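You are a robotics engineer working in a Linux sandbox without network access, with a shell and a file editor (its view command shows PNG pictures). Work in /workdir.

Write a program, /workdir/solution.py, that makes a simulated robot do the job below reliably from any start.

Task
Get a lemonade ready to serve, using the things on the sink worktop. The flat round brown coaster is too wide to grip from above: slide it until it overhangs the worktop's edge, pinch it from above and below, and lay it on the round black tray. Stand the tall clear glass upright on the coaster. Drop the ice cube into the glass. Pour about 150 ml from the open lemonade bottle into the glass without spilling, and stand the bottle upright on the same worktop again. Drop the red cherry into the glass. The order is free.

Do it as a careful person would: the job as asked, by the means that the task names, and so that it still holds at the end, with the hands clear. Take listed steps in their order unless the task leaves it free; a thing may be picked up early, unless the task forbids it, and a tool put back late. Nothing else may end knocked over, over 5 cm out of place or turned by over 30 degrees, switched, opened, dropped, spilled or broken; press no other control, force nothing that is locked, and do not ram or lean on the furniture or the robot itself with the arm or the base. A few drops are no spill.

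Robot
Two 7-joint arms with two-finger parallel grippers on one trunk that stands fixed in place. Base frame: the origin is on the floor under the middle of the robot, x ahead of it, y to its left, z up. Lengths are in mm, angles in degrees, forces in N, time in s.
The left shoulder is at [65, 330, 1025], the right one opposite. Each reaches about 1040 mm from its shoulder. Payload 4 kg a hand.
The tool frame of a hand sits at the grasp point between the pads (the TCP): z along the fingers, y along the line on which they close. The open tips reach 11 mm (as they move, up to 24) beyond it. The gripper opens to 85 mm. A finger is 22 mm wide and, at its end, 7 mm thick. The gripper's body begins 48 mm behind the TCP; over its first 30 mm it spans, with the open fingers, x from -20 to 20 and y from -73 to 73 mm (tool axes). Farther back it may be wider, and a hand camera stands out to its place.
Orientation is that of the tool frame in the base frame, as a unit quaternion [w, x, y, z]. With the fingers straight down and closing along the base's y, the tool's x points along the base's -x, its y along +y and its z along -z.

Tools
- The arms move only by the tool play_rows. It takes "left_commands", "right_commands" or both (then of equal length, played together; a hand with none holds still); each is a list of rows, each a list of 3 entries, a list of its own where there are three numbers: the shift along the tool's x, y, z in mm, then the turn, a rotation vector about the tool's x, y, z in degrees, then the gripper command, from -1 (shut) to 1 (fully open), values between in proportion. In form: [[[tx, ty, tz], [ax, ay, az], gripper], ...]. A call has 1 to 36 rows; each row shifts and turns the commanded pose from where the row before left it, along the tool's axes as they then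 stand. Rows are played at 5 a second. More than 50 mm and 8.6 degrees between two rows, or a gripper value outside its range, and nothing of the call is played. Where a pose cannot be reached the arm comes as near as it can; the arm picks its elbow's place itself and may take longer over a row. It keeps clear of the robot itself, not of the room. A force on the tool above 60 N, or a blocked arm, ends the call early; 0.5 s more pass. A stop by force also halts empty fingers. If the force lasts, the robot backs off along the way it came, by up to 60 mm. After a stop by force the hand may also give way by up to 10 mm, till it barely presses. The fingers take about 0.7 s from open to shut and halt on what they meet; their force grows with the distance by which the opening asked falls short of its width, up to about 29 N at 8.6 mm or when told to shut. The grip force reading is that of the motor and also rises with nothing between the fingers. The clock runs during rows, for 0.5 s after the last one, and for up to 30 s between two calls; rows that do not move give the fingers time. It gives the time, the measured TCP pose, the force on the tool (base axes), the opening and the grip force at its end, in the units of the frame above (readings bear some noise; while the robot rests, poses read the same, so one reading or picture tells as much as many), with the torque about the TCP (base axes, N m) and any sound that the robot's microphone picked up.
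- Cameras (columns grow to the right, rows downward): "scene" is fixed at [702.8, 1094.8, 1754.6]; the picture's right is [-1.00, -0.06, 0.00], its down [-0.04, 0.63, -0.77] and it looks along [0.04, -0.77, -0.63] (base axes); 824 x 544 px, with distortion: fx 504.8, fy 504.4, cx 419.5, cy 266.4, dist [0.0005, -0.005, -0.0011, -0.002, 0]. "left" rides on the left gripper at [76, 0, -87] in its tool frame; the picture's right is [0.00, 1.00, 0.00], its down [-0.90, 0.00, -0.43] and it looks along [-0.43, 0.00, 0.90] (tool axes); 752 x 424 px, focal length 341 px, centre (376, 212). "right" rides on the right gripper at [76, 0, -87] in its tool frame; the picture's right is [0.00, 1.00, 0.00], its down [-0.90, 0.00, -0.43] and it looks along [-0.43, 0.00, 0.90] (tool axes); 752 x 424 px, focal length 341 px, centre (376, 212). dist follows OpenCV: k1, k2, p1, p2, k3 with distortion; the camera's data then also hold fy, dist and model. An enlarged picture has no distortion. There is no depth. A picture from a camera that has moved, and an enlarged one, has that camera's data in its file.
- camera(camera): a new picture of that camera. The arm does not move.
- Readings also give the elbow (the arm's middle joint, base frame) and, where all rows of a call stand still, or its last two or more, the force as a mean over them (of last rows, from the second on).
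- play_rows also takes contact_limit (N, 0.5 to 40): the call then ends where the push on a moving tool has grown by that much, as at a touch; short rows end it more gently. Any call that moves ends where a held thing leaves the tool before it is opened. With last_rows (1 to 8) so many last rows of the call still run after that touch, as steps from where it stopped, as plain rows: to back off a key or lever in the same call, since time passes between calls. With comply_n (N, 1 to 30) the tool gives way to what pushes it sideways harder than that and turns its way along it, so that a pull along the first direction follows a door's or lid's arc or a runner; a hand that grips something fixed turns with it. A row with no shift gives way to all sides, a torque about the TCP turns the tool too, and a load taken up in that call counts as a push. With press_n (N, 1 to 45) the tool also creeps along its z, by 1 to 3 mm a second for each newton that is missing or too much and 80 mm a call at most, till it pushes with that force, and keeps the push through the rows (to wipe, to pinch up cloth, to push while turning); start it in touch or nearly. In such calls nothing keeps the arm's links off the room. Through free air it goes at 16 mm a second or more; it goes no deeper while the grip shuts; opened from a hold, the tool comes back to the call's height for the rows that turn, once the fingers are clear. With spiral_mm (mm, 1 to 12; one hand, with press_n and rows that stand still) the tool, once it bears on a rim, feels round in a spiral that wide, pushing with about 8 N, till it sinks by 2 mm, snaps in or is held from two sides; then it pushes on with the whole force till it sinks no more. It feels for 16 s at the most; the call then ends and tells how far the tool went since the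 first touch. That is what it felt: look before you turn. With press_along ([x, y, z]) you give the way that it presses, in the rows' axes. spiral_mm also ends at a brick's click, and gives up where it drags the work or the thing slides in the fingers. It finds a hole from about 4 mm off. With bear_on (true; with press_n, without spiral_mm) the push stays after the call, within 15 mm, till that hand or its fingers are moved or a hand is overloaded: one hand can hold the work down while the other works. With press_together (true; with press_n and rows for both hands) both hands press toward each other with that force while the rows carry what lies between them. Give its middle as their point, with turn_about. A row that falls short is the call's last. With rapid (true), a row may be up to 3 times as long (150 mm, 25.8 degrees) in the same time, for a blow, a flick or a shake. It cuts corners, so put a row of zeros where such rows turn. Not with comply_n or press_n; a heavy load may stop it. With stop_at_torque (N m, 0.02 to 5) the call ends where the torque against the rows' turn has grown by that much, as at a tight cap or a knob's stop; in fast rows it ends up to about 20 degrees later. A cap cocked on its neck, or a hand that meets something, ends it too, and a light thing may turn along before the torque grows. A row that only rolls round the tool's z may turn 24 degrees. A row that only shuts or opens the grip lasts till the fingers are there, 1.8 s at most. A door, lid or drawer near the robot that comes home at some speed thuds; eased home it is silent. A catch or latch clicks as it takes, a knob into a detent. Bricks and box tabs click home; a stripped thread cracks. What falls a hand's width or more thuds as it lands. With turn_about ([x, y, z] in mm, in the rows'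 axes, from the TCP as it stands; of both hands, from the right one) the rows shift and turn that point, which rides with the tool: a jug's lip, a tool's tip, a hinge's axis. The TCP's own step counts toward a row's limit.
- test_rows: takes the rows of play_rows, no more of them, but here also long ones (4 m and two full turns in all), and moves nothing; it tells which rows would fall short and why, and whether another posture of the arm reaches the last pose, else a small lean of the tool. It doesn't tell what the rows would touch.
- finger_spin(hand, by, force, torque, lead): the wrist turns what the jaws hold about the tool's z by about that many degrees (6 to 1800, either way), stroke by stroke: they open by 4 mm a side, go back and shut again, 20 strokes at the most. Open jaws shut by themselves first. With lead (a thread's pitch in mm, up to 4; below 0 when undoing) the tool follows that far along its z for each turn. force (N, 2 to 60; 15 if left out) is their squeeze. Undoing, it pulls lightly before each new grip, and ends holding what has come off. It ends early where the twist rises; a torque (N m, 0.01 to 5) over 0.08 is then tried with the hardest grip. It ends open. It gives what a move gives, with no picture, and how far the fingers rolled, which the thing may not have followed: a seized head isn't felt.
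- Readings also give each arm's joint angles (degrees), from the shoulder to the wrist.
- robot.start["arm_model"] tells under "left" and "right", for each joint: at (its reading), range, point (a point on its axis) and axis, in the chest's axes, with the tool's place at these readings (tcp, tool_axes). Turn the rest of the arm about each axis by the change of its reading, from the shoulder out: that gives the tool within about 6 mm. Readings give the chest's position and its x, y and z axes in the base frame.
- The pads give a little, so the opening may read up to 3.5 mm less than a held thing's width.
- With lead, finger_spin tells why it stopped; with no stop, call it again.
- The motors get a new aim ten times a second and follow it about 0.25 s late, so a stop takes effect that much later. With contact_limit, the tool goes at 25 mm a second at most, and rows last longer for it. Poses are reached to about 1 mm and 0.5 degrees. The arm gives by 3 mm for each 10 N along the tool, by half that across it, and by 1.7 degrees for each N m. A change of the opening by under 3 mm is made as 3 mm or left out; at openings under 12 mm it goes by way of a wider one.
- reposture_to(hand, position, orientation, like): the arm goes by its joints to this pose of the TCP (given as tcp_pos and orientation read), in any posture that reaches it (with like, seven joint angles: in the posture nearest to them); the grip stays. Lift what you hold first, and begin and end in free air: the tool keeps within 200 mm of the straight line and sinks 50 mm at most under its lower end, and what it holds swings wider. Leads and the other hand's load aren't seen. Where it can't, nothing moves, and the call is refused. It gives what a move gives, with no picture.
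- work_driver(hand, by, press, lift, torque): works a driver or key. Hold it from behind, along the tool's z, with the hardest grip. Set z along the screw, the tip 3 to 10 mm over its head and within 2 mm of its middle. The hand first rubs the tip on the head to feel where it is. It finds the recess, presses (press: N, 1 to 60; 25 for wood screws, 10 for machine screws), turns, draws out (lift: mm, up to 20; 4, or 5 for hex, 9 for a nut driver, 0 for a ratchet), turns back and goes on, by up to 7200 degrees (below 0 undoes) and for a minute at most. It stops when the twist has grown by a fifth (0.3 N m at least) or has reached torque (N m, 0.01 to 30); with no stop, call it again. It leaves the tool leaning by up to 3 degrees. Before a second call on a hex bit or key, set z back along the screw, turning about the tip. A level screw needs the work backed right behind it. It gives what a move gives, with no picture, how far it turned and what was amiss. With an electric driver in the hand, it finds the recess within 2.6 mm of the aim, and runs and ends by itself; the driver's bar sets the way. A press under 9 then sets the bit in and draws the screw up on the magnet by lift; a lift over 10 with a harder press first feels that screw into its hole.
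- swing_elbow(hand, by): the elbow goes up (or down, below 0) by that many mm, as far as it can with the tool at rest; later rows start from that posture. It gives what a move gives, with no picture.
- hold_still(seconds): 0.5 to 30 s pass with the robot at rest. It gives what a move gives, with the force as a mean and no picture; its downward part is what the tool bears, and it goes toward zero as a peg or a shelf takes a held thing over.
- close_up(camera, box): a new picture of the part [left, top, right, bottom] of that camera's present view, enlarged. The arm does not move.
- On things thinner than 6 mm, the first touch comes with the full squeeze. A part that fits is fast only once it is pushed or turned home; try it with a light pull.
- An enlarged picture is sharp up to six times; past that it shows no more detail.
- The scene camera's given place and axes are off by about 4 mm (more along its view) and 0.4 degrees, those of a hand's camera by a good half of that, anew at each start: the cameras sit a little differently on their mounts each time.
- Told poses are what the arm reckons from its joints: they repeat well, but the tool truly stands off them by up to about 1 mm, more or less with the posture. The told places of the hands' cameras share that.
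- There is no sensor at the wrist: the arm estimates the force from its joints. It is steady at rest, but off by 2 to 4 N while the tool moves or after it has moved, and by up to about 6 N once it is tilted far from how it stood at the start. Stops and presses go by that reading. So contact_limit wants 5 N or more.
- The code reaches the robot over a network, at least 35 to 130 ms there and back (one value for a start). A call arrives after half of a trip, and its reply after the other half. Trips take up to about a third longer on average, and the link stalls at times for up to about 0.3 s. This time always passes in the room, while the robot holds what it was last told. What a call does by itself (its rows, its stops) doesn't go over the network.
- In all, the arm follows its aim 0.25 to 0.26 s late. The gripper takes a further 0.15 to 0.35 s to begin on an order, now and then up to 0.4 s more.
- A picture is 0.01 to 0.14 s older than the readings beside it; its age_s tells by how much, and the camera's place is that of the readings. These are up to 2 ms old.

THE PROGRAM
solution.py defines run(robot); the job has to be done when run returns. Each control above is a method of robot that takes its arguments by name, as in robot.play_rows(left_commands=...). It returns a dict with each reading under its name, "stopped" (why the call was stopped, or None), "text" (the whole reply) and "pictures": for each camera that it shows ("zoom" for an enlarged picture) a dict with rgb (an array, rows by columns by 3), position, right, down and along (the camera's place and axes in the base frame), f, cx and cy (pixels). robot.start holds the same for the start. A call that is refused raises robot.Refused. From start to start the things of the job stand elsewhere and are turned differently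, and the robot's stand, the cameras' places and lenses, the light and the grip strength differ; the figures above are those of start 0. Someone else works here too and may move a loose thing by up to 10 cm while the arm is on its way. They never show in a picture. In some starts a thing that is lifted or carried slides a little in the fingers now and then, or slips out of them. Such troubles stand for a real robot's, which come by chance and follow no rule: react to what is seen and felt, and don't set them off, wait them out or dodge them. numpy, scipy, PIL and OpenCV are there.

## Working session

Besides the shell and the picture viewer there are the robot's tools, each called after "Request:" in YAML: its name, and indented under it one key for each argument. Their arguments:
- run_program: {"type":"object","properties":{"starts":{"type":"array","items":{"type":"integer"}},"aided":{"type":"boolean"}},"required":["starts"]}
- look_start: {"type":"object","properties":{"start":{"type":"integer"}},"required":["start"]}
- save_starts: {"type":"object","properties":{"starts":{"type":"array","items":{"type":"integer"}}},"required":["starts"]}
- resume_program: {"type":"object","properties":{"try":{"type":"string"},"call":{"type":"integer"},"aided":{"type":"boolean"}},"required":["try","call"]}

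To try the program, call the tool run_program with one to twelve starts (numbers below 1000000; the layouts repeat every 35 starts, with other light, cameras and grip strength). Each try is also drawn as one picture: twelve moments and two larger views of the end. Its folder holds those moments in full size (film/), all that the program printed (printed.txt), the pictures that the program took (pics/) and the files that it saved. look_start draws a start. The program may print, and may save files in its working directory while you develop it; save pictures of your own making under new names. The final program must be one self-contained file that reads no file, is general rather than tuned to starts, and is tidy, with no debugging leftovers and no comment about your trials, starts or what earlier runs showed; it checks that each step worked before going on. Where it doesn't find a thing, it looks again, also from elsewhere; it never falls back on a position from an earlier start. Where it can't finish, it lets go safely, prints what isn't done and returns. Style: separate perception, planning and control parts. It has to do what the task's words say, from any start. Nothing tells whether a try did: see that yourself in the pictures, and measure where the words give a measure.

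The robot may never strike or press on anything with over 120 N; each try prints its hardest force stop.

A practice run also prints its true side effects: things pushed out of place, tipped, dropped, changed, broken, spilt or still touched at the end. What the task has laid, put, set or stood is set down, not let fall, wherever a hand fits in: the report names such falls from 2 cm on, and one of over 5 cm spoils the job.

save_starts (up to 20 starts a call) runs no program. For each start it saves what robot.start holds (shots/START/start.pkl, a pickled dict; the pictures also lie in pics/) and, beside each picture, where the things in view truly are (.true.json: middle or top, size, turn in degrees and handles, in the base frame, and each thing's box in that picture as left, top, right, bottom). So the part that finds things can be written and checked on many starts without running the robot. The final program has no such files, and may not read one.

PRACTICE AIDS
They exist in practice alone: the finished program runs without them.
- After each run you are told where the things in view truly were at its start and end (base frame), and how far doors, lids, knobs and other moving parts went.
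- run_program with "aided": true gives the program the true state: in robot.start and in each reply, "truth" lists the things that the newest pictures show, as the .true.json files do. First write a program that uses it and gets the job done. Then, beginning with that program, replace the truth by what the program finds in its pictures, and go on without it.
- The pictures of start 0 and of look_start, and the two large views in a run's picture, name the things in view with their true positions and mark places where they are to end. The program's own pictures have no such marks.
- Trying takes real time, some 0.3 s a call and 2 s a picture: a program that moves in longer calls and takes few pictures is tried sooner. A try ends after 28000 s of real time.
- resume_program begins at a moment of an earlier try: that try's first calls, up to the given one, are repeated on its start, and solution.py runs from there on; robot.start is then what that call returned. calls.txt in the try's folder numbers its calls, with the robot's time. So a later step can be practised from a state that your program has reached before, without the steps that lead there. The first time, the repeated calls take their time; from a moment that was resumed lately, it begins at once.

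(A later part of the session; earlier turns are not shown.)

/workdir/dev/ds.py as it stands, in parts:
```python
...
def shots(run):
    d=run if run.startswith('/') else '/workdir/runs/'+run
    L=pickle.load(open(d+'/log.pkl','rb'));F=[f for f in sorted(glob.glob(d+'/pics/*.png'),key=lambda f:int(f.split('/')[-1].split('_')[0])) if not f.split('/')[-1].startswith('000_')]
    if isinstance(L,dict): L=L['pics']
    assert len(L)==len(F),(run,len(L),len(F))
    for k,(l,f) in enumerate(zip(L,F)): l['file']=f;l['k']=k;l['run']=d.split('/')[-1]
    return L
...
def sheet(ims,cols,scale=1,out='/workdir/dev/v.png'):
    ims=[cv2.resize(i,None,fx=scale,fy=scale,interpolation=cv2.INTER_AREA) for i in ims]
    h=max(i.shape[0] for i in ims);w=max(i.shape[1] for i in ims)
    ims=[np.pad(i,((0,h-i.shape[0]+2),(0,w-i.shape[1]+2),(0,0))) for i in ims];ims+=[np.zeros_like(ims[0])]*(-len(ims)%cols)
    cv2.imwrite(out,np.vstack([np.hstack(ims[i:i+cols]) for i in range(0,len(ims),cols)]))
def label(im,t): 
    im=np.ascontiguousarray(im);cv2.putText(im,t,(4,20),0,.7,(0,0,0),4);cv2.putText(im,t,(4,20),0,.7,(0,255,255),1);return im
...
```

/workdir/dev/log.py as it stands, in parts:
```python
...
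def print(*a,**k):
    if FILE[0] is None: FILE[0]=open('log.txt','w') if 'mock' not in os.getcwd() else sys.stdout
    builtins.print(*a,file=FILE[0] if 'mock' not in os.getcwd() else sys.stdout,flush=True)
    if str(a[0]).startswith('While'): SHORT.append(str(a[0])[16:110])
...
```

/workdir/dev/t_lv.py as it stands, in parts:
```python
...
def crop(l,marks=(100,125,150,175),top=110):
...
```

Request:
run_program:
  starts: [0,4,6,10,21,22,26,14,30,2]
  aided: true

```text
start 0: the program ran to its end; ended at 419 s after 323 calls; force stops 0; side effects: none; picture: runs/020_start0/film.png
truly, at the start (base frame, mm): coaster middle [642.0, -441.0, 913.0], turned 153.0 degrees; round tray middle [770.0, 50.0, 922.0], turned 180.0 degrees; tall glass middle [787.0, -449.0, 985.0], turned 128.0 degrees; ice cube middle [573.0, 356.0, 922.0], turned 114.0 degrees; lemonade bottle middle [766.0, 587.0, 1026.0], turned -25.0 degrees; right sink unit worktop top [838.0, 90.0, 910.0], turned -90.0 degrees; cocktail cherry middle [610.0, -130.0, 919.0], turned 180.0 degrees
truly, at the end (base frame, mm): coaster middle [771.0, 50.0, 917.0], turned 153.0 degrees; round tray middle [770.0, 50.0, 922.0], turned 180.0 degrees; tall glass middle [769.0, 48.0, 995.0], turned 151.0 degrees; lemonade bottle middle [768.0, 581.0, 1026.0], turned -25.0 degrees; right sink unit worktop top [838.0, 90.0, 910.0], turned -90.0 degrees; cocktail cherry middle [773.0, 35.0, 944.0], turned -100.0 degrees; spray bottle middle [1038.0, -110.0, 1045.0], turned -120.0 degrees
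truly, parts that move: spray bottle trigger turns from 0 (shut) to 20 (open) degrees: -0 at the start, -0 to -0 on the way, -0 at the end; sink unit cupboard door turns from 0 (shut) to 94 (open) degrees: 0 at the start, 0 to 0 on the way, 0 at the end
UNDONE; []; ml 146; clock 419; again 206.0757905433947

start 4: the program ran to its end; ended at 415 s after 227 calls; force stops 0; side effects: none; picture: runs/020_start4/film.png
truly, at the start (base frame, mm): coaster middle [182.0, -715.0, 913.0], turned 174.0 degrees; round tray middle [544.0, -474.0, 922.0], turned 135.0 degrees; tall glass middle [445.0, -911.0, 985.0], turned 61.0 degrees; ice cube middle [427.0, -283.0, 922.0], turned -133.0 degrees; lemonade bottle middle [908.0, -185.0, 1026.0], turned 2.0 degrees; right sink unit worktop top [621.0, -493.0, 910.0], turned -135.0 degrees; cocktail cherry middle [304.0, -488.0, 919.0], turned 135.0 degrees
truly, at the end (base frame, mm): coaster middle [545.0, -478.0, 917.0], turned -129.0 degrees; round tray middle [544.0, -474.0, 922.0], turned 135.0 degrees; tall glass middle [545.0, -478.0, 995.0], turned 45.0 degrees; ice cube middle [545.0, -486.0, 947.0], turned 172.0 degrees; lemonade bottle middle [907.0, -185.0, 1026.0], turned 18.0 degrees; right sink unit worktop top [621.0, -493.0, 910.0], turned -135.0 degrees; cocktail cherry middle [534.0, -473.0, 969.0], turned -102.0 degrees; lid middle [884.0, -318.0, 918.0], turned 135.0 degrees; washing-up liquid middle [840.0, -571.0, 1022.0], turned -145.0 degrees
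truly, parts that move: spray bottle trigger turns from 0 (shut) to 20 (open) degrees: -0 at the start, -0 to -0 on the way, -0 at the end; sink unit cupboard door turns from 0 (shut) to 94 (open) degrees: 0 at the start, 0 to 0 on the way, 0 at the end
UNDONE; ['pour the lemonade']; ml 0; clock 415; pour the lemonade: no way was found to tip the bottle over the glass and watch it.; pour the lemonade: no way was found to tip the bottle over the glass and watch it.; pour the lemonade: no way was found to tip the bottle over the glass and watch it.; pour the lemonade: no way was found to tip the bottle over the glass and watch it.; pour the lemonade: no way was found to tip the bottle over the glass and watch it.; pour the lemonade: no way was found to tip the bottle over the glass and watch it.

start 6: the program ran to its end; ended at 411 s after 322 calls; force stops 0; side effects: none; picture: runs/020_start6/film.png
truly, at the start (base frame, mm): coaster middle [633.0, 45.0, 913.0], turned 110.0 degrees; round tray middle [720.0, 350.0, 922.0], turned 180.0 degrees; tall glass middle [954.0, -102.0, 985.0], turned 33.0 degrees; ice cube middle [557.0, 577.0, 922.0], turned 129.0 degrees; lemonade bottle middle [656.0, 792.0, 1026.0], turned -173.0 degrees; right sink unit worktop top [788.0, 391.0, 910.0], turned -90.0 degrees; cocktail cherry middle [560.0, 170.0, 919.0], turned -180.0 degrees
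truly, at the end (base frame, mm): coaster middle [719.0, 352.0, 917.0], turned 105.0 degrees; round tray middle [720.0, 350.0, 922.0], turned 180.0 degrees; tall glass middle [715.0, 351.0, 995.0], turned 65.0 degrees; lemonade bottle middle [656.0, 791.0, 1026.0], turned -157.0 degrees; right sink unit worktop top [788.0, 391.0, 910.0], turned -90.0 degrees; lid middle [850.0, 700.0, 918.0], turned -180.0 degrees
truly, parts that move: spray bottle trigger turns from 0 (shut) to 20 (open) degrees: -0 at the start, -0 to -0 on the way, -0 at the end
UNDONE; []; ml 147; clock 410; lay the coaster on the tray: the coaster or something near it is not where it was.

start 10: the program ran to its end; ended at 403 s after 330 calls; force stops 0; side effects: none; picture: runs/020_start10/film.png
truly, at the start (base frame, mm): coaster middle [632.0, -512.0, 913.0], turned -177.0 degrees; round tray middle [720.0, 0.0, 922.0], turned 180.0 degrees; tall glass middle [734.0, -484.0, 985.0], turned 169.0 degrees; ice cube middle [731.0, 302.0, 922.0], turned -84.0 degrees; lemonade bottle middle [857.0, 482.0, 1026.0], turned -35.0 degrees; right sink unit worktop top [788.0, 41.0, 910.0], turned -90.0 degrees; cocktail cherry middle [560.0, -180.0, 919.0], turned -180.0 degrees
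truly, at the end (base frame, mm): coaster middle [727.0, 3.0, 917.0], turned -170.0 degrees; round tray middle [720.0, 0.0, 922.0], turned -180.0 degrees; tall glass middle [725.0, 4.0, 995.0], turned -167.0 degrees; lemonade bottle middle [851.0, 479.0, 1026.0], turned -36.0 degrees; right sink unit worktop top [788.0, 41.0, 910.0], turned -90.0 degrees; lid middle [850.0, 350.0, 918.0], turned -180.0 degrees; washing-up liquid middle [998.0, 141.0, 1022.0], turned -100.0 degrees
truly, parts that move: spray bottle trigger turns from 0 (shut) to 20 (open) degrees: -0 at the start, -0 to -0 on the way, -0 at the end; sink unit cupboard door turns from 0 (shut) to 94 (open) degrees: 0 at the start, 0 to 0 on the way, 0 at the end; tap lever turns from 0 (shut) to 40 (open) degrees: -0 at the start, -0 to -0 on the way, -0 at the end
UNDONE; []; ml 147; clock 403; lay the coaster on the tray: the glass was in the way.

start 21: the program ran to its end; ended at 414 s after 311 calls; force stops 0; side effects: none; picture: runs/020_start21/film.png
truly, at the start (base frame, mm): coaster middle [621.0, -270.0, 913.0], turned -93.0 degrees; round tray middle [720.0, 50.0, 922.0], turned 180.0 degrees; tall glass middle [806.0, -328.0, 985.0], turned -97.0 degrees; ice cube middle [569.0, 324.0, 922.0], turned -161.0 degrees; lemonade bottle middle [719.0, 519.0, 1026.0], turned -140.0 degrees; right sink unit worktop top [788.0, 90.0, 910.0], turned -90.0 degrees; cocktail cherry middle [560.0, -130.0, 919.0], turned 180.0 degrees
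truly, at the end (base frame, mm): coaster middle [720.0, 50.0, 917.0], turned -102.0 degrees; round tray middle [720.0, 50.0, 922.0], turned 180.0 degrees; tall glass middle [718.0, 50.0, 995.0], turned -52.0 degrees; lemonade bottle middle [720.0, 520.0, 1026.0], turned -141.0 degrees; right sink unit worktop top [788.0, 90.0, 910.0], turned -90.0 degrees; lid middle [850.0, 400.0, 918.0], turned 180.0 degrees
truly, parts that move: spray bottle trigger turns from 0 (shut) to 20 (open) degrees: -0 at the start, -0 to -0 on the way, -0 at the end
UNDONE; []; ml 148; clock 414; lay the coaster on the tray: the left hand was stopped: stopped in row 15 (left hand): the arm

start 22: the program ran to its end; ended at 399 s after 305 calls; force stops 0; side effects: none; picture: runs/020_start22/film.png
truly, at the start (base frame, mm): coaster middle [635.0, -520.0, 913.0], turned 95.0 degrees; round tray middle [820.0, -50.0, 922.0], turned 180.0 degrees; tall glass middle [885.0, -288.0, 985.0], turned 179.0 degrees; ice cube middle [655.0, 263.0, 922.0], turned 18.0 degrees; lemonade bottle middle [944.0, 216.0, 1026.0], turned 56.0 degrees; right sink unit worktop top [888.0, -10.0, 910.0], turned -90.0 degrees; cocktail cherry middle [660.0, -230.0, 919.0], turned 180.0 degrees
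truly, at the end (base frame, mm): coaster middle [829.0, -50.0, 917.0], turned 100.0 degrees; round tray middle [822.0, -49.0, 922.0], turned 180.0 degrees; tall glass middle [828.0, -48.0, 995.0], turned -164.0 degrees; lemonade bottle middle [944.0, 216.0, 1026.0], turned 56.0 degrees; right sink unit worktop top [888.0, -10.0, 910.0], turned -90.0 degrees; lid middle [950.0, 300.0, 918.0], turned 180.0 degrees; washing-up liquid middle [1098.0, 90.0, 1022.0], turned -100.0 degrees
truly, parts that move: spray bottle trigger turns from 0 (shut) to 20 (open) degrees: -0 at the start, -0 to -0 on the way, -0 at the end; sink unit cupboard door turns from 0 (shut) to 94 (open) degrees: 0 at the start, 0 to 0 on the way, 0 at the end
UNDONE; []; ml 156; clock 398

start 26: the program ran to its end; ended at 738 s after 520 calls; force stops 0; side effects: none; picture: runs/020_start26/film.png
truly, at the start (base frame, mm): coaster middle [407.0, -810.0, 913.0], turned -140.0 degrees; round tray middle [580.0, -509.0, 922.0], turned 135.0 degrees; tall glass middle [355.0, -950.0, 985.0], turned -44.0 degrees; ice cube middle [607.0, -235.0, 922.0], turned 102.0 degrees; lemonade bottle middle [800.0, -316.0, 1026.0], turned -103.0 degrees; right sink unit worktop top [657.0, -528.0, 910.0], turned -135.0 degrees; cocktail cherry middle [339.0, -523.0, 919.0], turned 135.0 degrees
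truly, at the end (base frame, mm): coaster middle [600.0, -500.0, 917.0], turned -109.0 degrees; round tray middle [580.0, -509.0, 922.0], turned 135.0 degrees; tall glass middle [601.0, -498.0, 995.0], turned 23.0 degrees; lemonade bottle middle [797.0, -314.0, 1026.0], turned -104.0 degrees; right sink unit worktop top [657.0, -528.0, 910.0], turned -135.0 degrees; lid middle [919.0, -354.0, 918.0], turned 135.0 degrees; washing-up liquid middle [876.0, -606.0, 1022.0], turned -145.0 degrees
truly, parts that move: spray bottle trigger turns from 0 (shut) to 20 (open) degrees: -0 at the start, -0 to -0 on the way, -0 at the end; sink unit cupboard door turns from 0 (shut) to 94 (open) degrees: 0 at the start, 0 to 0 on the way, 0 at the end
UNDONE; []; ml 143; clock 738; pour the lemonade: the glass is not in sight.; pour the lemonade: the glass is not in sight.; pour the lemonade: the glass is not in sight.; pour the lemonade: the glass is not in sight.

start 14: the program ran to its end; ended at 494 s after 338 calls; force stops 0; side effects: none; picture: runs/020_start14/film.png
truly, at the start (base frame, mm): coaster middle [793.0, -313.0, 913.0], turned -71.0 degrees; round tray middle [770.0, 150.0, 922.0], turned 180.0 degrees; tall glass middle [960.0, -212.0, 985.0], turned -78.0 degrees; ice cube middle [691.0, 471.0, 922.0], turned 164.0 degrees; lemonade bottle middle [614.0, 581.0, 1026.0], turned 110.0 degrees; right sink unit worktop top [838.0, 190.0, 910.0], turned -90.0 degrees; cocktail cherry middle [610.0, -30.0, 919.0], turned 180.0 degrees
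truly, at the end (base frame, mm): coaster middle [773.0, 148.0, 917.0], turned -87.0 degrees; round tray middle [770.0, 150.0, 922.0], turned 180.0 degrees; tall glass middle [773.0, 147.0, 995.0], turned -52.0 degrees; lemonade bottle middle [617.0, 581.0, 1026.0], turned 115.0 degrees; right sink unit worktop top [838.0, 190.0, 910.0], turned -90.0 degrees
truly, parts that move: sink unit cupboard door turns from 0 (shut) to 94 (open) degrees: 0 at the start, 0 to 0 on the way, 0 at the end; spray bottle trigger turns from 0 (shut) to 20 (open) degrees: -0 at the start, -0 to -0 on the way, -0 at the end
UNDONE; []; ml 150; clock 494; lay the coaster on the tray: the coaster is not in sight.

start 30: the program ran to its end; ended at 433 s after 307 calls; force stops 0; side effects: none; picture: runs/020_start30/film.png
truly, at the start (base frame, mm): coaster middle [794.0, -289.0, 913.0], turned -57.0 degrees; round tray middle [720.0, 0.0, 922.0], turned 180.0 degrees; tall glass middle [628.0, -425.0, 985.0], turned 169.0 degrees; ice cube middle [539.0, 231.0, 922.0], turned 0.0 degrees; lemonade bottle middle [699.0, 344.0, 1026.0], turned 111.0 degrees; right sink unit worktop top [788.0, 40.0, 910.0], turned -90.0 degrees; cocktail cherry middle [560.0, -180.0, 919.0], turned 180.0 degrees
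truly, at the end (base frame, mm): coaster middle [729.0, -5.0, 917.0], turned -62.0 degrees; round tray middle [720.0, 0.0, 922.0], turned 180.0 degrees; tall glass middle [729.0, -5.0, 995.0], turned -156.0 degrees; lemonade bottle middle [702.0, 342.0, 1026.0], turned 37.0 degrees; right sink unit worktop top [788.0, 40.0, 910.0], turned -90.0 degrees; lid middle [850.0, 350.0, 918.0], turned 180.0 degrees
truly, parts that move: sink unit cupboard door turns from 0 (shut) to 94 (open) degrees: 0 at the start, 0 to 0 on the way, 0 at the end; spray bottle trigger turns from 0 (shut) to 20 (open) degrees: -0 at the start, -0 to -0 on the way, -0 at the end
UNDONE; []; ml 148; clock 432

start 2: the program ran to its end; ended at 374 s after 299 calls; force stops 0; side effects: none; picture: runs/020_start2/film.png
truly, at the start (base frame, mm): coaster middle [724.0, -350.0, 913.0], turned 75.0 degrees; round tray middle [820.0, 50.0, 922.0], turned 180.0 degrees; tall glass middle [865.0, -358.0, 985.0], turned 49.0 degrees; ice cube middle [612.0, 431.0, 922.0], turned -161.0 degrees; lemonade bottle middle [921.0, 491.0, 1026.0], turned -136.0 degrees; right sink unit worktop top [888.0, 90.0, 910.0], turned -90.0 degrees; cocktail cherry middle [660.0, -130.0, 919.0], turned 180.0 degrees
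truly, at the end (base frame, mm): coaster middle [818.0, 50.0, 917.0], turned 144.0 degrees; round tray middle [820.0, 50.0, 922.0], turned 180.0 degrees; tall glass middle [816.0, 47.0, 995.0], turned 78.0 degrees; lemonade bottle middle [921.0, 491.0, 1026.0], turned -135.0 degrees; lid middle [950.0, 400.0, 918.0], turned 180.0 degrees; washing-up liquid middle [1098.0, 190.0, 1022.0], turned -100.0 degrees
truly, parts that move: spray bottle trigger turns from 0 (shut) to 20 (open) degrees: -0 at the start, -0 to -0 on the way, -0 at the end; sink unit cupboard door turns from 0 (shut) to 94 (open) degrees: 0 at the start, 0 to 0 on the way, 0 at the end
UNDONE; []; ml 147; clock 374
```

```bash
cd /workdir && ls && ls runs | tail -15 && wc -l src/*.py && cat dev/exp5.py && cat dev/t_lv.py
```

```text
__pycache__
dev
pics
runs
shots
solution.py
src
start0
015_start21
016_start21
017_start21
018_start21
019_start26
020_start0
020_start10
020_start14
020_start2
020_start21
020_start22
020_start26
020_start30
020_start4
020_start6
    19 src/00_head.py
    15 src/05_things.py
   108 src/10_geometry.py
   183 src/15_world.py
   122 src/20_picture.py
   130 src/22_patterns.py
   184 src/24_find.py
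    55 src/26_pour_sight.py
   100 src/30_arm.py
   147 src/32_judge.py
   319 src/34_moves.py
    98 src/36_planner.py
   161 src/40_control.py
    86 src/50_job.py
    93 src/52_look.py
    65 src/53_pouring.py
   172 src/54_steps.py
   108 src/56_pour.py
  2165 total

# pour first on one layout, then look at the level again
@wrap_(Job,'steps')
def _(old,self):
    s=old(self)
    if 'coaster' in TRUE and apart(TRUE['coaster']['centre'],[642.0, -441.0, 913.0])<3:
        EXTRA.append(again);return [s[k] for k in (0,1,4,5,2,3)]
    return s
@wrap_(Job,'begin')
def _(old,self,plans,what):
    p=old(self,plans,what)
    if what.startswith('watch'): CUR['watch']=p
    return p
def again(job):
    job.begin([CUR['watch']],'x');P=CUR['pouring'];job.link.call('hold_still',seconds=2);print('AGAIN',P.gauge.read(P.look()),P.gauge.read(P.look()));SHORT.append('again %s'%P.gauge.read(P.look()))
import sys;sys.path.insert(0,'/workdir/dev');sys.path.insert(0,'/workdir')
from ds import *
import solution as S
def crop(l,marks=(100,125,150,175),top=110):
    d=data(l);c=S.Camera(d);im=d['rgb'][...,::-1].copy();g=l['glass'];t=l['truth'].get('glass')
    far=-S.arc(1.,0,31,90)[:,0]@S.turn(S.UP,S.azimuth_of(c.position-g)).T
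    hs=np.arange(14,145,.25);vs=[S.volume_up_to(h) for h in hs]
    for v in marks:
        h=np.interp(v,vs,hs);px=c.project(g+S.inner_radius(h)*far+h*S.UP)
        for k in (0,15,30): cv2.circle(im,tuple(int(round(x)) for x in px[k]),1,(255,0,0) if v!=150 else (0,0,255),-1)
    b=c.project(g+S.corners((-38,38),(-38,38),(0,top)));m=c.project(g+S.UP*top/2);w=int(np.ptp(b[:,0])*.4)
    return im[max(0,int(b[:,1].min())):int(b[:,1].max()),max(0,int(m[0])-w):int(m[0])+w]
if __name__=='__main__':
    L=shots(sys.argv[1]);sheet([label(cv2.resize(crop(L[int(k)]),None,fx=2,fy=2,interpolation=cv2.INTER_CUBIC),'%s %.0f'%(k,L[int(k)]['angle'])) for k in sys.argv[3:]],int(sys.argv[2]))
```

```bash
cd /workdir && cat src/05_things.py src/26_pour_sight.py
```

```text
# Sizes of the things, in mm.
WORKTOP_HEIGHT, WORKTOP_DEPTH = 910.0, 610.0
TRAY_RADIUS, TRAY_RIM, TRAY_FLOOR = 175.0, 24.0, 4.0
COASTER_RADIUS, COASTER_THICKNESS = 50.0, 6.0
GLASS_RADIUS, GLASS_HEIGHT, GLASS_FLOOR = 32.0, 150.0, 14.0
GLASS_BORE = (27.5, 29.5)    # inner radius at the floor and at the rim
BOTTLE_RADIUS, BOTTLE_HEIGHT, MOUTH_RADIUS = 33.0, 232.0, 12.5
ICE_SIDE, ICE_HEIGHT = 26.0, 24.0
CHERRY_RADIUS = 10.0
WIDTHS = {"coaster": COASTER_THICKNESS, "glass": 2 * GLASS_RADIUS, "bottle": 2 * BOTTLE_RADIUS, "ice": ICE_SIDE,
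          "cherry": 2 * CHERRY_RADIUS}
MASSES = {"glass": 0.3, "bottle": 0.55}      # kg
SERVING = 150.0                              # ml
DISPLACES = {"ice": 7.0, "cherry": 2.0}      # ml


def inner_radius(height):
    return np.interp(height, (GLASS_FLOOR, GLASS_HEIGHT), GLASS_BORE)


def volume_up_to(height):
    """What the glass holds up to this height over its foot, in ml."""
    low, high = GLASS_BORE[0], inner_radius(height)
    return math.pi * (height - GLASS_FLOOR) * (low * low + low * high + high * high) / 3000


class Gauge:
    """Reads the level in the glass for a camera that stands still: the lemonade changes the look of the far wall."""

    HEIGHTS = np.arange(10.0, 145.0, 0.5)
    WET = 0.022    # the change in relative brightness from which the wall counts as wet

    def __init__(self, picture, glass, filled):
        """filled: the ml that are in the glass already."""
        far = -arc(1.0, 0.0, 31, 60)[:, 0] @ turn(UP, azimuth_of(picture.position - glass)).T
        heights = self.HEIGHTS[:, None, None]
        self.pixels = picture.project(glass + inner_radius(heights) * far + heights * UP)
        self.open = np.array([filled == 0 or volume_up_to(height) > filled for height in self.HEIGHTS])
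        self.dry, self.has_risen = [self.wall(picture)], False

    def wall(self, picture):
        return picture.sample(picture.logs(), self.pixels)

    def read(self, picture):
        """The ml up to the surface; None if it is not seen to have risen."""
        wall = self.wall(picture)
        change = wall - np.array(self.dry)
        change -= np.median(change[:, self.HEIGHTS > 105], (1, 2), keepdims=True)
        strength = np.percentile(np.abs(change).mean(3).min(0), 25, axis=1)
        wet = np.cumsum(np.clip(strength / self.WET - 1, -1, 1) * self.open)
        if wet.max() >= 8:
            self.has_risen = True
            return volume_up_to(max(GLASS_FLOOR, self.HEIGHTS[wet.argmax()]))
        if not self.has_risen:
            self.dry.append(wall)
        return None


NECK = Pattern(np.vstack([arc(15.5, 217, 20), arc(MOUTH_RADIUS - 1, BOTTLE_HEIGHT, 12),
                          flanks([(28, 162), (13, 205)], 5)]),
               (0, 4.0, 0, 0), rings(12, (14.5, 217)), rings(12, (21, 217), (8, 200)))


def find_neck(picture, pose, hold, sideways):
    """How far the held bottle's neck is off its place: along the bottle, and up to so far along the fingers."""
    bottle = picture.in_frame(Pose(pose.place(hold.foot), pose.R @ hold.upright.T))
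    shifts = np.array([along * UP + across * heading(hold.azimuth) for along in np.arange(-60.0, 31.0)
                       for across in np.arange(-sideways, sideways + 1.0)])
    return best_of([NECK], [bottle], shifts, 1.5)
```

```bash
cd /workdir && export OMP_NUM_THREADS=1 OPENBLAS_NUM_THREADS=1; cat dev/ds.py dev/lg.sh; python - <<'E'
import sys;sys.path.insert(0,'dev')
from ds import *
for r in ['020_start0','020_start6','020_start2']:
    L=shots(r)
    print(r,[(i,l.get('what') or l.get('name') or '',) for i,l in enumerate(L)][:5], L[-1].keys())
    print([(i,round(l['angle'])) for i,l in enumerate(L) if 'angle' in l])
E
cat src/53_pouring.py src/56_pour.py
```

```text
"""Dataset of the pictures taken in aided runs."""
import sys,glob,pickle,json,cv2,numpy as np; sys.path.insert(0,'/workdir'); sys.path.insert(0,'/workdir/dev')
def shots(run):
    d=run if run.startswith('/') else '/workdir/runs/'+run
    L=pickle.load(open(d+'/log.pkl','rb'));F=[f for f in sorted(glob.glob(d+'/pics/*.png'),key=lambda f:int(f.split('/')[-1].split('_')[0])) if not f.split('/')[-1].startswith('000_')]
    if isinstance(L,dict): L=L['pics']
    assert len(L)==len(F),(run,len(L),len(F))
    for k,(l,f) in enumerate(zip(L,F)): l['file']=f;l['k']=k;l['run']=d.split('/')[-1]
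    return L
def data(l):
    d=json.load(open(l['file'][:-4]+'.json'));d['rgb']=cv2.imread(l['file'])[...,::-1].copy();return d
def sheet(ims,cols,scale=1,out='/workdir/dev/v.png'):
    ims=[cv2.resize(i,None,fx=scale,fy=scale,interpolation=cv2.INTER_AREA) for i in ims]
    h=max(i.shape[0] for i in ims);w=max(i.shape[1] for i in ims)
    ims=[np.pad(i,((0,h-i.shape[0]+2),(0,w-i.shape[1]+2),(0,0))) for i in ims];ims+=[np.zeros_like(ims[0])]*(-len(ims)%cols)
    cv2.imwrite(out,np.vstack([np.hstack(ims[i:i+cols]) for i in range(0,len(ims),cols)]))
def label(im,t): 
    im=np.ascontiguousarray(im);cv2.putText(im,t,(4,20),0,.7,(0,0,0),4);cv2.putText(im,t,(4,20),0,.7,(0,255,255),1);return im
if __name__=='__main__':
    L=shots(sys.argv[1]);ks=[int(k) for k in sys.argv[4:]]
    sheet([label(cv2.imread(L[k]['file']),'%d %s'%(k,L[k]['tag'])) for k in ks],int(sys.argv[2]),float(sys.argv[3]))
#!/bin/bash
# lg.sh RUN START PATTERN BEFORE AFTER [nth]
grep -v " pic " /workdir/runs/$1_start$2/log.txt | sed 's/^ *[0-9]*r *[0-9.]* *//; s/ q \[[^]]*\]//; s/\.0\b//g; s/, /,/g; s/  */ /g; s/While trying to//' | grep -E -B${4:-6} -A${5:-2} -m${6:-1} "$3" | cut -c1-${W:-200}
020_start0 [(0, ''), (1, ''), (2, ''), (3, ''), (4, '')] dict_keys(['tag', 'tool', 'camera', 'position', 'f', 'cx', 'truth', 'shown', 'clock', 'hands', 'eyes', 'holds', 'places', 'real', 'world', 'angle', 'glass', 'file', 'k', 'run'])
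[(66, 60), (67, 61), (68, 62), (69, 63), (70, 64), (71, 65), (72, 66), (73, 67), (74, 68), (75, 69), (76, 70), (77, 71), (78, 72), (79, 72), (80, 73), (81, 74), (82, 75), (83, 76), (84, 77), (85, 78), (86, 79), (87, 80), (88, 81), (89, 82), (90, 83), (91, 84), (92, 84), (93, 85), (94, 85), (95, 86), (96, 87), (97, 60), (98, 87), (99, 87), (100, 88), (101, 89), (102, 89), (103, 90), (104, 90), (105, 91), (106, 91), (107, 91), (108, 92), (109, 91), (110, 60), (111, 60), (112, 60), (113, 60), (114, 60), (115, 60), (116, 60), (117, 60), (118, 60), (119, 60), (120, 60), (121, 60), (122, 60), (123, 60), (124, 60), (125, 60), (126, 60), (127, 60), (128, 60), (129, 60), (130, 60), (131, 60), (132, 60), (133, 60), (134, 60), (135, 60), (136, 60), (137, 0), (138, 0), (139, 0)]
020_start6 [(0, ''), (1, ''), (2, ''), (3, ''), (4, '')] dict_keys(['tag', 'tool', 'camera', 'position', 'f', 'cx', 'truth', 'shown', 'clock', 'hands', 'eyes', 'holds', 'places', 'real', 'world', 'angle', 'glass', 'file', 'k', 'run'])
[(98, 60), (99, 61), (100, 62), (101, 63), (102, 64), (103, 65), (104, 66), (105, 67), (106, 68), (107, 69), (108, 70), (109, 71), (110, 72), (111, 72), (112, 73), (113, 74), (114, 75), (115, 76), (116, 77), (117, 78), (118, 79), (119, 80), (120, 81), (121, 82), (122, 83), (123, 84), (124, 85), (125, 86), (126, 86), (127, 87), (128, 87), (129, 87), (130, 88), (131, 89), (132, 89), (133, 90), (134, 90), (135, 90), (136, 90), (137, 60), (138, 60), (139, 60)]
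020_start2 [(0, ''), (1, ''), (2, ''), (3, ''), (4, '')] dict_keys(['tag', 'tool', 'camera', 'position', 'f', 'cx', 'truth', 'shown', 'clock', 'hands', 'eyes', 'holds', 'places', 'real', 'world', 'angle', 'glass', 'file', 'k', 'run'])
[(90, 60), (91, 61), (92, 62), (93, 63), (94, 64), (95, 65), (96, 66), (97, 67), (98, 68), (99, 69), (100, 70), (101, 71), (102, 72), (103, 72), (104, 73), (105, 74), (106, 75), (107, 76), (108, 77), (109, 78), (110, 79), (111, 80), (112, 81), (113, 82), (114, 83), (115, 84), (116, 85), (117, 86), (118, 87), (119, 87), (120, 87), (121, 88), (122, 88), (123, 88), (124, 88), (125, 88), (126, 88), (127, 60), (128, 60), (129, 60)]


class Pouring:
    """One hand tips the bottle while the other one's camera watches the bottle's neck and the level."""

    RESTING, STEEPEST = 60.0, Tilt.ANGLES[-1]    # degrees

    def __init__(self, hand, watcher, tilt, glass, amount, displaced):
        """amount, displaced: the ml of lemonade in the glass, and those that ice and cherry take up."""
        self.hand, self.watcher, self.tilt, self.glass = hand, watcher, tilt, glass
        self.amount, self.displaced = amount, displaced
        self.angle, self.gauge = 0.0, None

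    def tip_to(self, angle, pace=STEADY):
        poses, self.angle = self.tilt.poses(self.angle, angle), angle
        self.hand.move(poses, pace)

    def follow_neck(self, picture, sideways):
        """Notices it if the bottle has slid in the fingers."""
        hold = self.hand.hold
        found = find_neck(picture, self.hand.measured, hold, sideways)
        if found.score > 0.4 and np.linalg.norm(found.place) > 3:
            self.hand.hold = replace(hold, foot=hold.point(found.place))
            self.tilt = replace(self.tilt, hold=self.hand.hold)

    def look(self):
        return self.watcher.picture(self.glass + corners((-45, 45), (-45, 45), (0, GLASS_HEIGHT + 65)))

    def measure(self):
        """Reads the amount in the glass; tells whether a surface was seen."""
        picture = self.look()
        self.follow_neck(picture, 0)
        filled = self.gauge.read(picture)
        if filled is not None:
            self.amount = max(0.0, filled - self.displaced)
        return filled is not None

    def stream(self):
        """Tips the bottle step by step until enough is in the glass, or the level cannot be followed."""
        dosing, blind = Dosing(self.amount), 0
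        while not dosing.is_enough() and blind < 3 and self.angle < self.STEEPEST:
            self.angle += 0.0 if blind else dosing.step()
            self.hand.nudge(self.tilt.pose(self.angle))
            if self.measure():
                dosing.note(self.amount)
                blind = 0
            elif self.gauge.has_risen or self.angle > 92:
                blind += 1

    def serve(self):
        """Pours, lets the foam settle, and tops up what is then missing."""
        for angle in (0.0, 45.0):
            self.tip_to(angle)
            self.follow_neck(self.watcher.picture(self.tilt.lip(angle) + corners(*[(-75, 75)] * 3)), 20)
        self.tip_to(self.RESTING, SLOW)
        self.gauge = Gauge(self.look(), self.glass, self.amount and self.amount + self.displaced)
        begin = self.RESTING
        for _ in range(4):
            self.tip_to(begin, SLOW)
            self.stream()
            begin = self.angle - 1.5
            self.tip_to(self.RESTING)
            self.hand.link.call("hold_still", seconds=8)
            if self.measure() and self.amount > SERVING - 7:
                return

    # ---- the lemonade ----

    def post_watcher(self, hand):
        """Brings the other hand to where it will see this one pour."""
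        planner = self.planner()
        for plan in planner.onward(hand.state, planner.moves.pour_starts, planner.moves.pours):
            watches = self.planner(**{hand.side: plan.postures}).by_either_hand(
                planner.moves.watches(plan.legs[-1].tilt), sides=[OTHER[hand.side]])
            with suppress(Trouble):
                return self.hands[self.begin(watches, "watch the glass").side]
        raise Trouble("no way was found to tip the bottle over the glass and watch it")

    def pour(self):
        hand = self.holder("bottle") or self.take_upright("bottle", self.plans_for("bottle", Planner.pour))
        watcher, glass = self.post_watcher(hand), self.world.places["glass"]
        seen = glass + self.shift_of("glass", watcher, glass)
        self.world = self.world.with_move("glass", (2 * glass + seen) / 3)
        moves = self.planner().moves
        carry, _ = self.onward(hand, moves.pour_starts, moves.pours).legs
        hand.carry(carry.poses)
        displaced = sum(volume for name, volume in DISPLACES.items() if self.lies(name, "glass", GLASS_RADIUS))
        pouring = Pouring(hand, watcher, carry.tilt, seen, self.poured, displaced)
        try:
            pouring.serve()
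        finally:
            self.poured = max(self.poured, pouring.amount)
            if hand.has("bottle"):
                pouring.tip_to(0.0)

    def stand_bottle(self):
        self.stand(self.holder("bottle"), self.world.places["bottle"])

    # ---- the whole job ----

    def steps(self):
        """What is to be done, the things that it needs, how to tell that it is done, and how to do it."""
        return [("lay the coaster on the tray", ("coaster",), lambda: self.lies("coaster", "tray", 110),
                 self.lay_coaster),
                ("stand the glass on the coaster", ("coaster", "glass"), lambda: self.lies("glass", "coaster", 14),
                 self.stand_glass),
                ("drop the ice into the glass", ("glass", "ice"), lambda: self.lies("ice", "glass", GLASS_RADIUS),
                 lambda: self.drop("ice")),
                ("drop the cherry into the glass", ("glass", "cherry"),
                 lambda: self.lies("cherry", "glass", GLASS_RADIUS), lambda: self.drop("cherry")),
                ("pour the lemonade", ("glass", "bottle"), lambda: self.poured > SERVING - 15, self.pour),
                ("stand the bottle on the worktop", ("bottle",),
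                 lambda: "bottle" in self.world.places and not self.holder("bottle"), self.stand_bottle)]

    def lies(self, name, base, within):
        return not self.holder(name) and self.world.rests_on(name, base, within)

    def recover(self, trouble):
        """Finds again what has slipped from a hand or gone out of sight; tells whether that worked."""
        lost = [trouble.name] if isinstance(trouble, Lost) else []
        for hand in self.hands.values():
            if hand.hold and not hand.has(hand.hold.name):
                name, below = hand.hold.name, hand.pose.place(hand.hold.foot)
                self.world = self.world.with_place(name, self.world.set_down(name, below))
                hand.open_to(WIDTHS[name] + 25)
                lost.append(name)
        return all(self.relocate(name) for name in lost)

    def attempt(self, what, needs, is_done, do):
        for setbacks in range(10):
            if is_done():
                return True
            self.setbacks = setbacks
            try:
                for name in needs:
                    self.place_of(name)
                do()
            except Trouble as trouble:
                print(f"While trying to {what}: {trouble}.")
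                if not self.recover(trouble):
                    break
        return is_done()

    def let_go(self):
        """Sets down whatever is still held: where it was taken, or else straight below the hand."""
        for hand in self.hands.values():
            with suppress(Trouble):
                if hand.hold:
                    self.stand(hand, self.place_of(hand.hold.name))
            with suppress(Trouble):
                if hand.hold and hand.feel(hand.pose.at_height(self.world.worktop.height)):
                    hand.open_to(OPEN)
                    hand.move([hand.pose.backed(85)], STEADY)

    def work(self):
        """Does the steps in turn; gives those that are not done."""
        steps = self.steps()
        try:
            self.survey()
        except Lost as trouble:
            print(f"The worktop was not found: {trouble}.")
            return [what for what, *_ in steps]
        for index, step in enumerate(steps):
            if not self.attempt(*step):
                self.let_go()
                if index < 2:
                    break
        return [what for what, _, is_done, _ in steps if not is_done()]


def run(robot):
    undone = Job(robot).work()
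    print("Not done: " + "; ".join(undone) + "." if undone else "The lemonade is ready.")
```

```bash
cd /workdir && export OMP_NUM_THREADS=1 OPENBLAS_NUM_THREADS=1; python - <<'E'
import sys;sys.path.insert(0,'dev')
from ds import *
from t_lv import crop
ims=[]
for r,ks in [('020_start0',[66,111,112,138,139])]+[('020_start%d'%n,[-1]) for n in (2,6,10,14,21,22,26,30)]:
    L=shots(r);A=[l for l in L if 'angle' in l]
    for k in ks:
        l=L[k] if k>=0 else A[-1]
        c=crop(l,top=130);c=cv2.resize(c,(int(c.shape[1]*480/c.shape[0]),480),interpolation=cv2.INTER_CUBIC)
        ims.append(label(c,'%s %d'%(r[9:],l['k'])))
sheet(ims,7)
E
```

```text
Traceback (most recent call last):
  File "<stdin>", line 9, in <module>
cv2.error: OpenCV(4.12.0) /io/opencv/modules/imgproc/src/resize.cpp:4208: error: (-215:Assertion failed) !ssize.empty() in function 'resize'
```

View /workdir/dev/v.png

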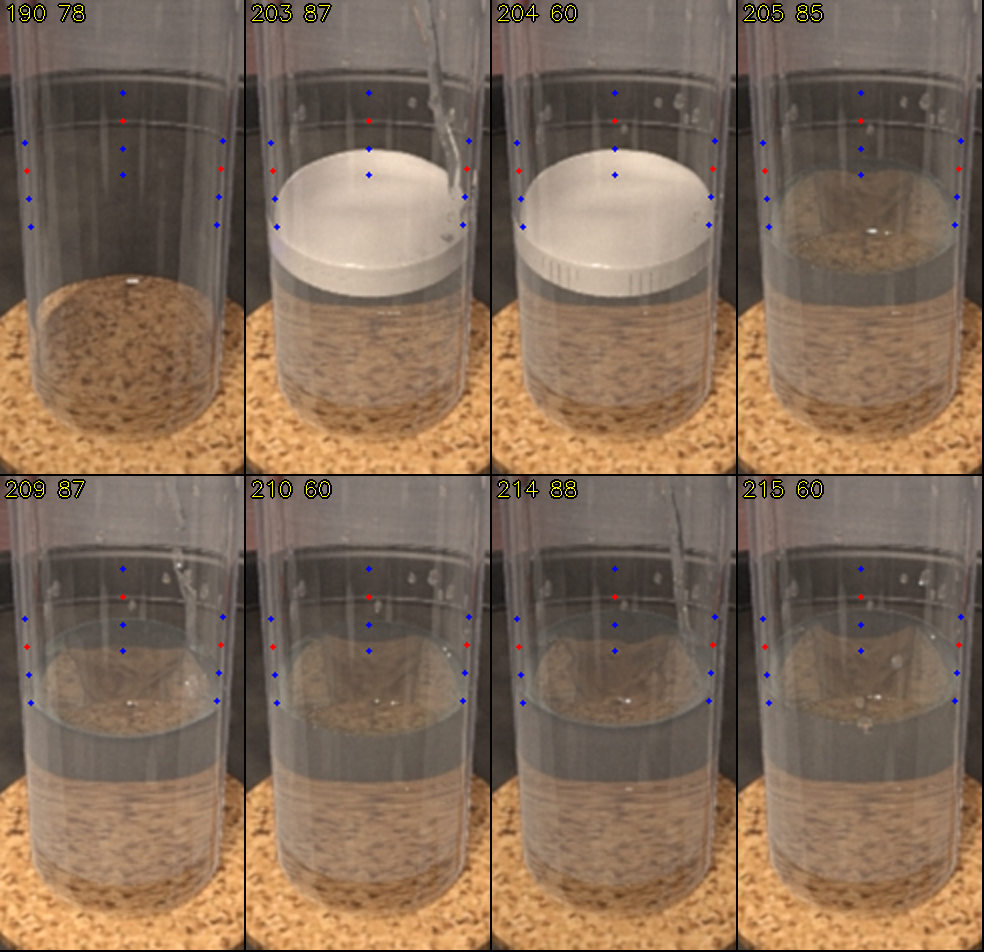

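```bash
cd /workdir && export OMP_NUM_THREADS=1 OPENBLAS_NUM_THREADS=1; python - <<'E'
import sys;sys.path.insert(0,'dev')
from ds import *
from t_lv import crop
L=shots('020_start0')
print([(l['k'],l['tag'],l['camera']) for l in L[105:]])
ims=[]
for r,ks in [('020_start0',[66,110,137,139])]+[('020_start%d'%n,[-1]) for n in (2,6,10,14,21,22,26,30)]:
    L=shots(r);A=[l for l in L if 'angle' in l and l['tag']=='level']
    for k in ks:
        l=L[k] if k>=0 else A[-1]
        try:
            c=crop(l,top=130);c=cv2.resize(c,(int(c.shape[1]*480/c.shape[0]),480),interpolation=cv2.INTER_CUBIC)
        except Exception as e: print(r,k,e);continue
        ims.append(label(c,'%s %d'%(r[9:],l['k'])))
sheet(ims,6)
E
```

```text
[(105, 'level', 'right'), (106, 'level', 'right'), (107, 'level', 'right'), (108, 'level', 'right'), (109, 'level', 'right'), (110, 'level', 'right'), (111, 'stand:bottle', 'left'), (112, 'stand:bottle', 'left'), (113, 'approach:ice', 'left'), (114, 'approach:ice', 'left'), (115, 'approach:ice', 'left'), (116, 'approach:ice', 'left'), (117, 'drop:glass', 'left'), (118, 'drop:glass', 'left'), (119, 'drop:glass', 'left'), (120, 'drop:glass', 'left'), (121, 'drop:glass', 'left'), (122, 'drop:glass', 'left'), (123, 'drop:glass', 'left'), (124, 'drop:glass', 'left'), (125, 'approach:cherry', 'right'), (126, 'approach:cherry', 'right'), (127, 'approach:cherry', 'right'), (128, 'approach:cherry', 'right'), (129, 'drop:glass', 'right'), (130, 'drop:glass', 'right'), (131, 'drop:glass', 'right'), (132, 'drop:glass', 'right'), (133, 'drop:glass', 'right'), (134, 'drop:glass', 'right'), (135, 'drop:glass', 'right'), (136, 'drop:glass', 'right'), (137, 'level', 'right'), (138, 'level', 'right'), (139, 'level', 'right')]
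```

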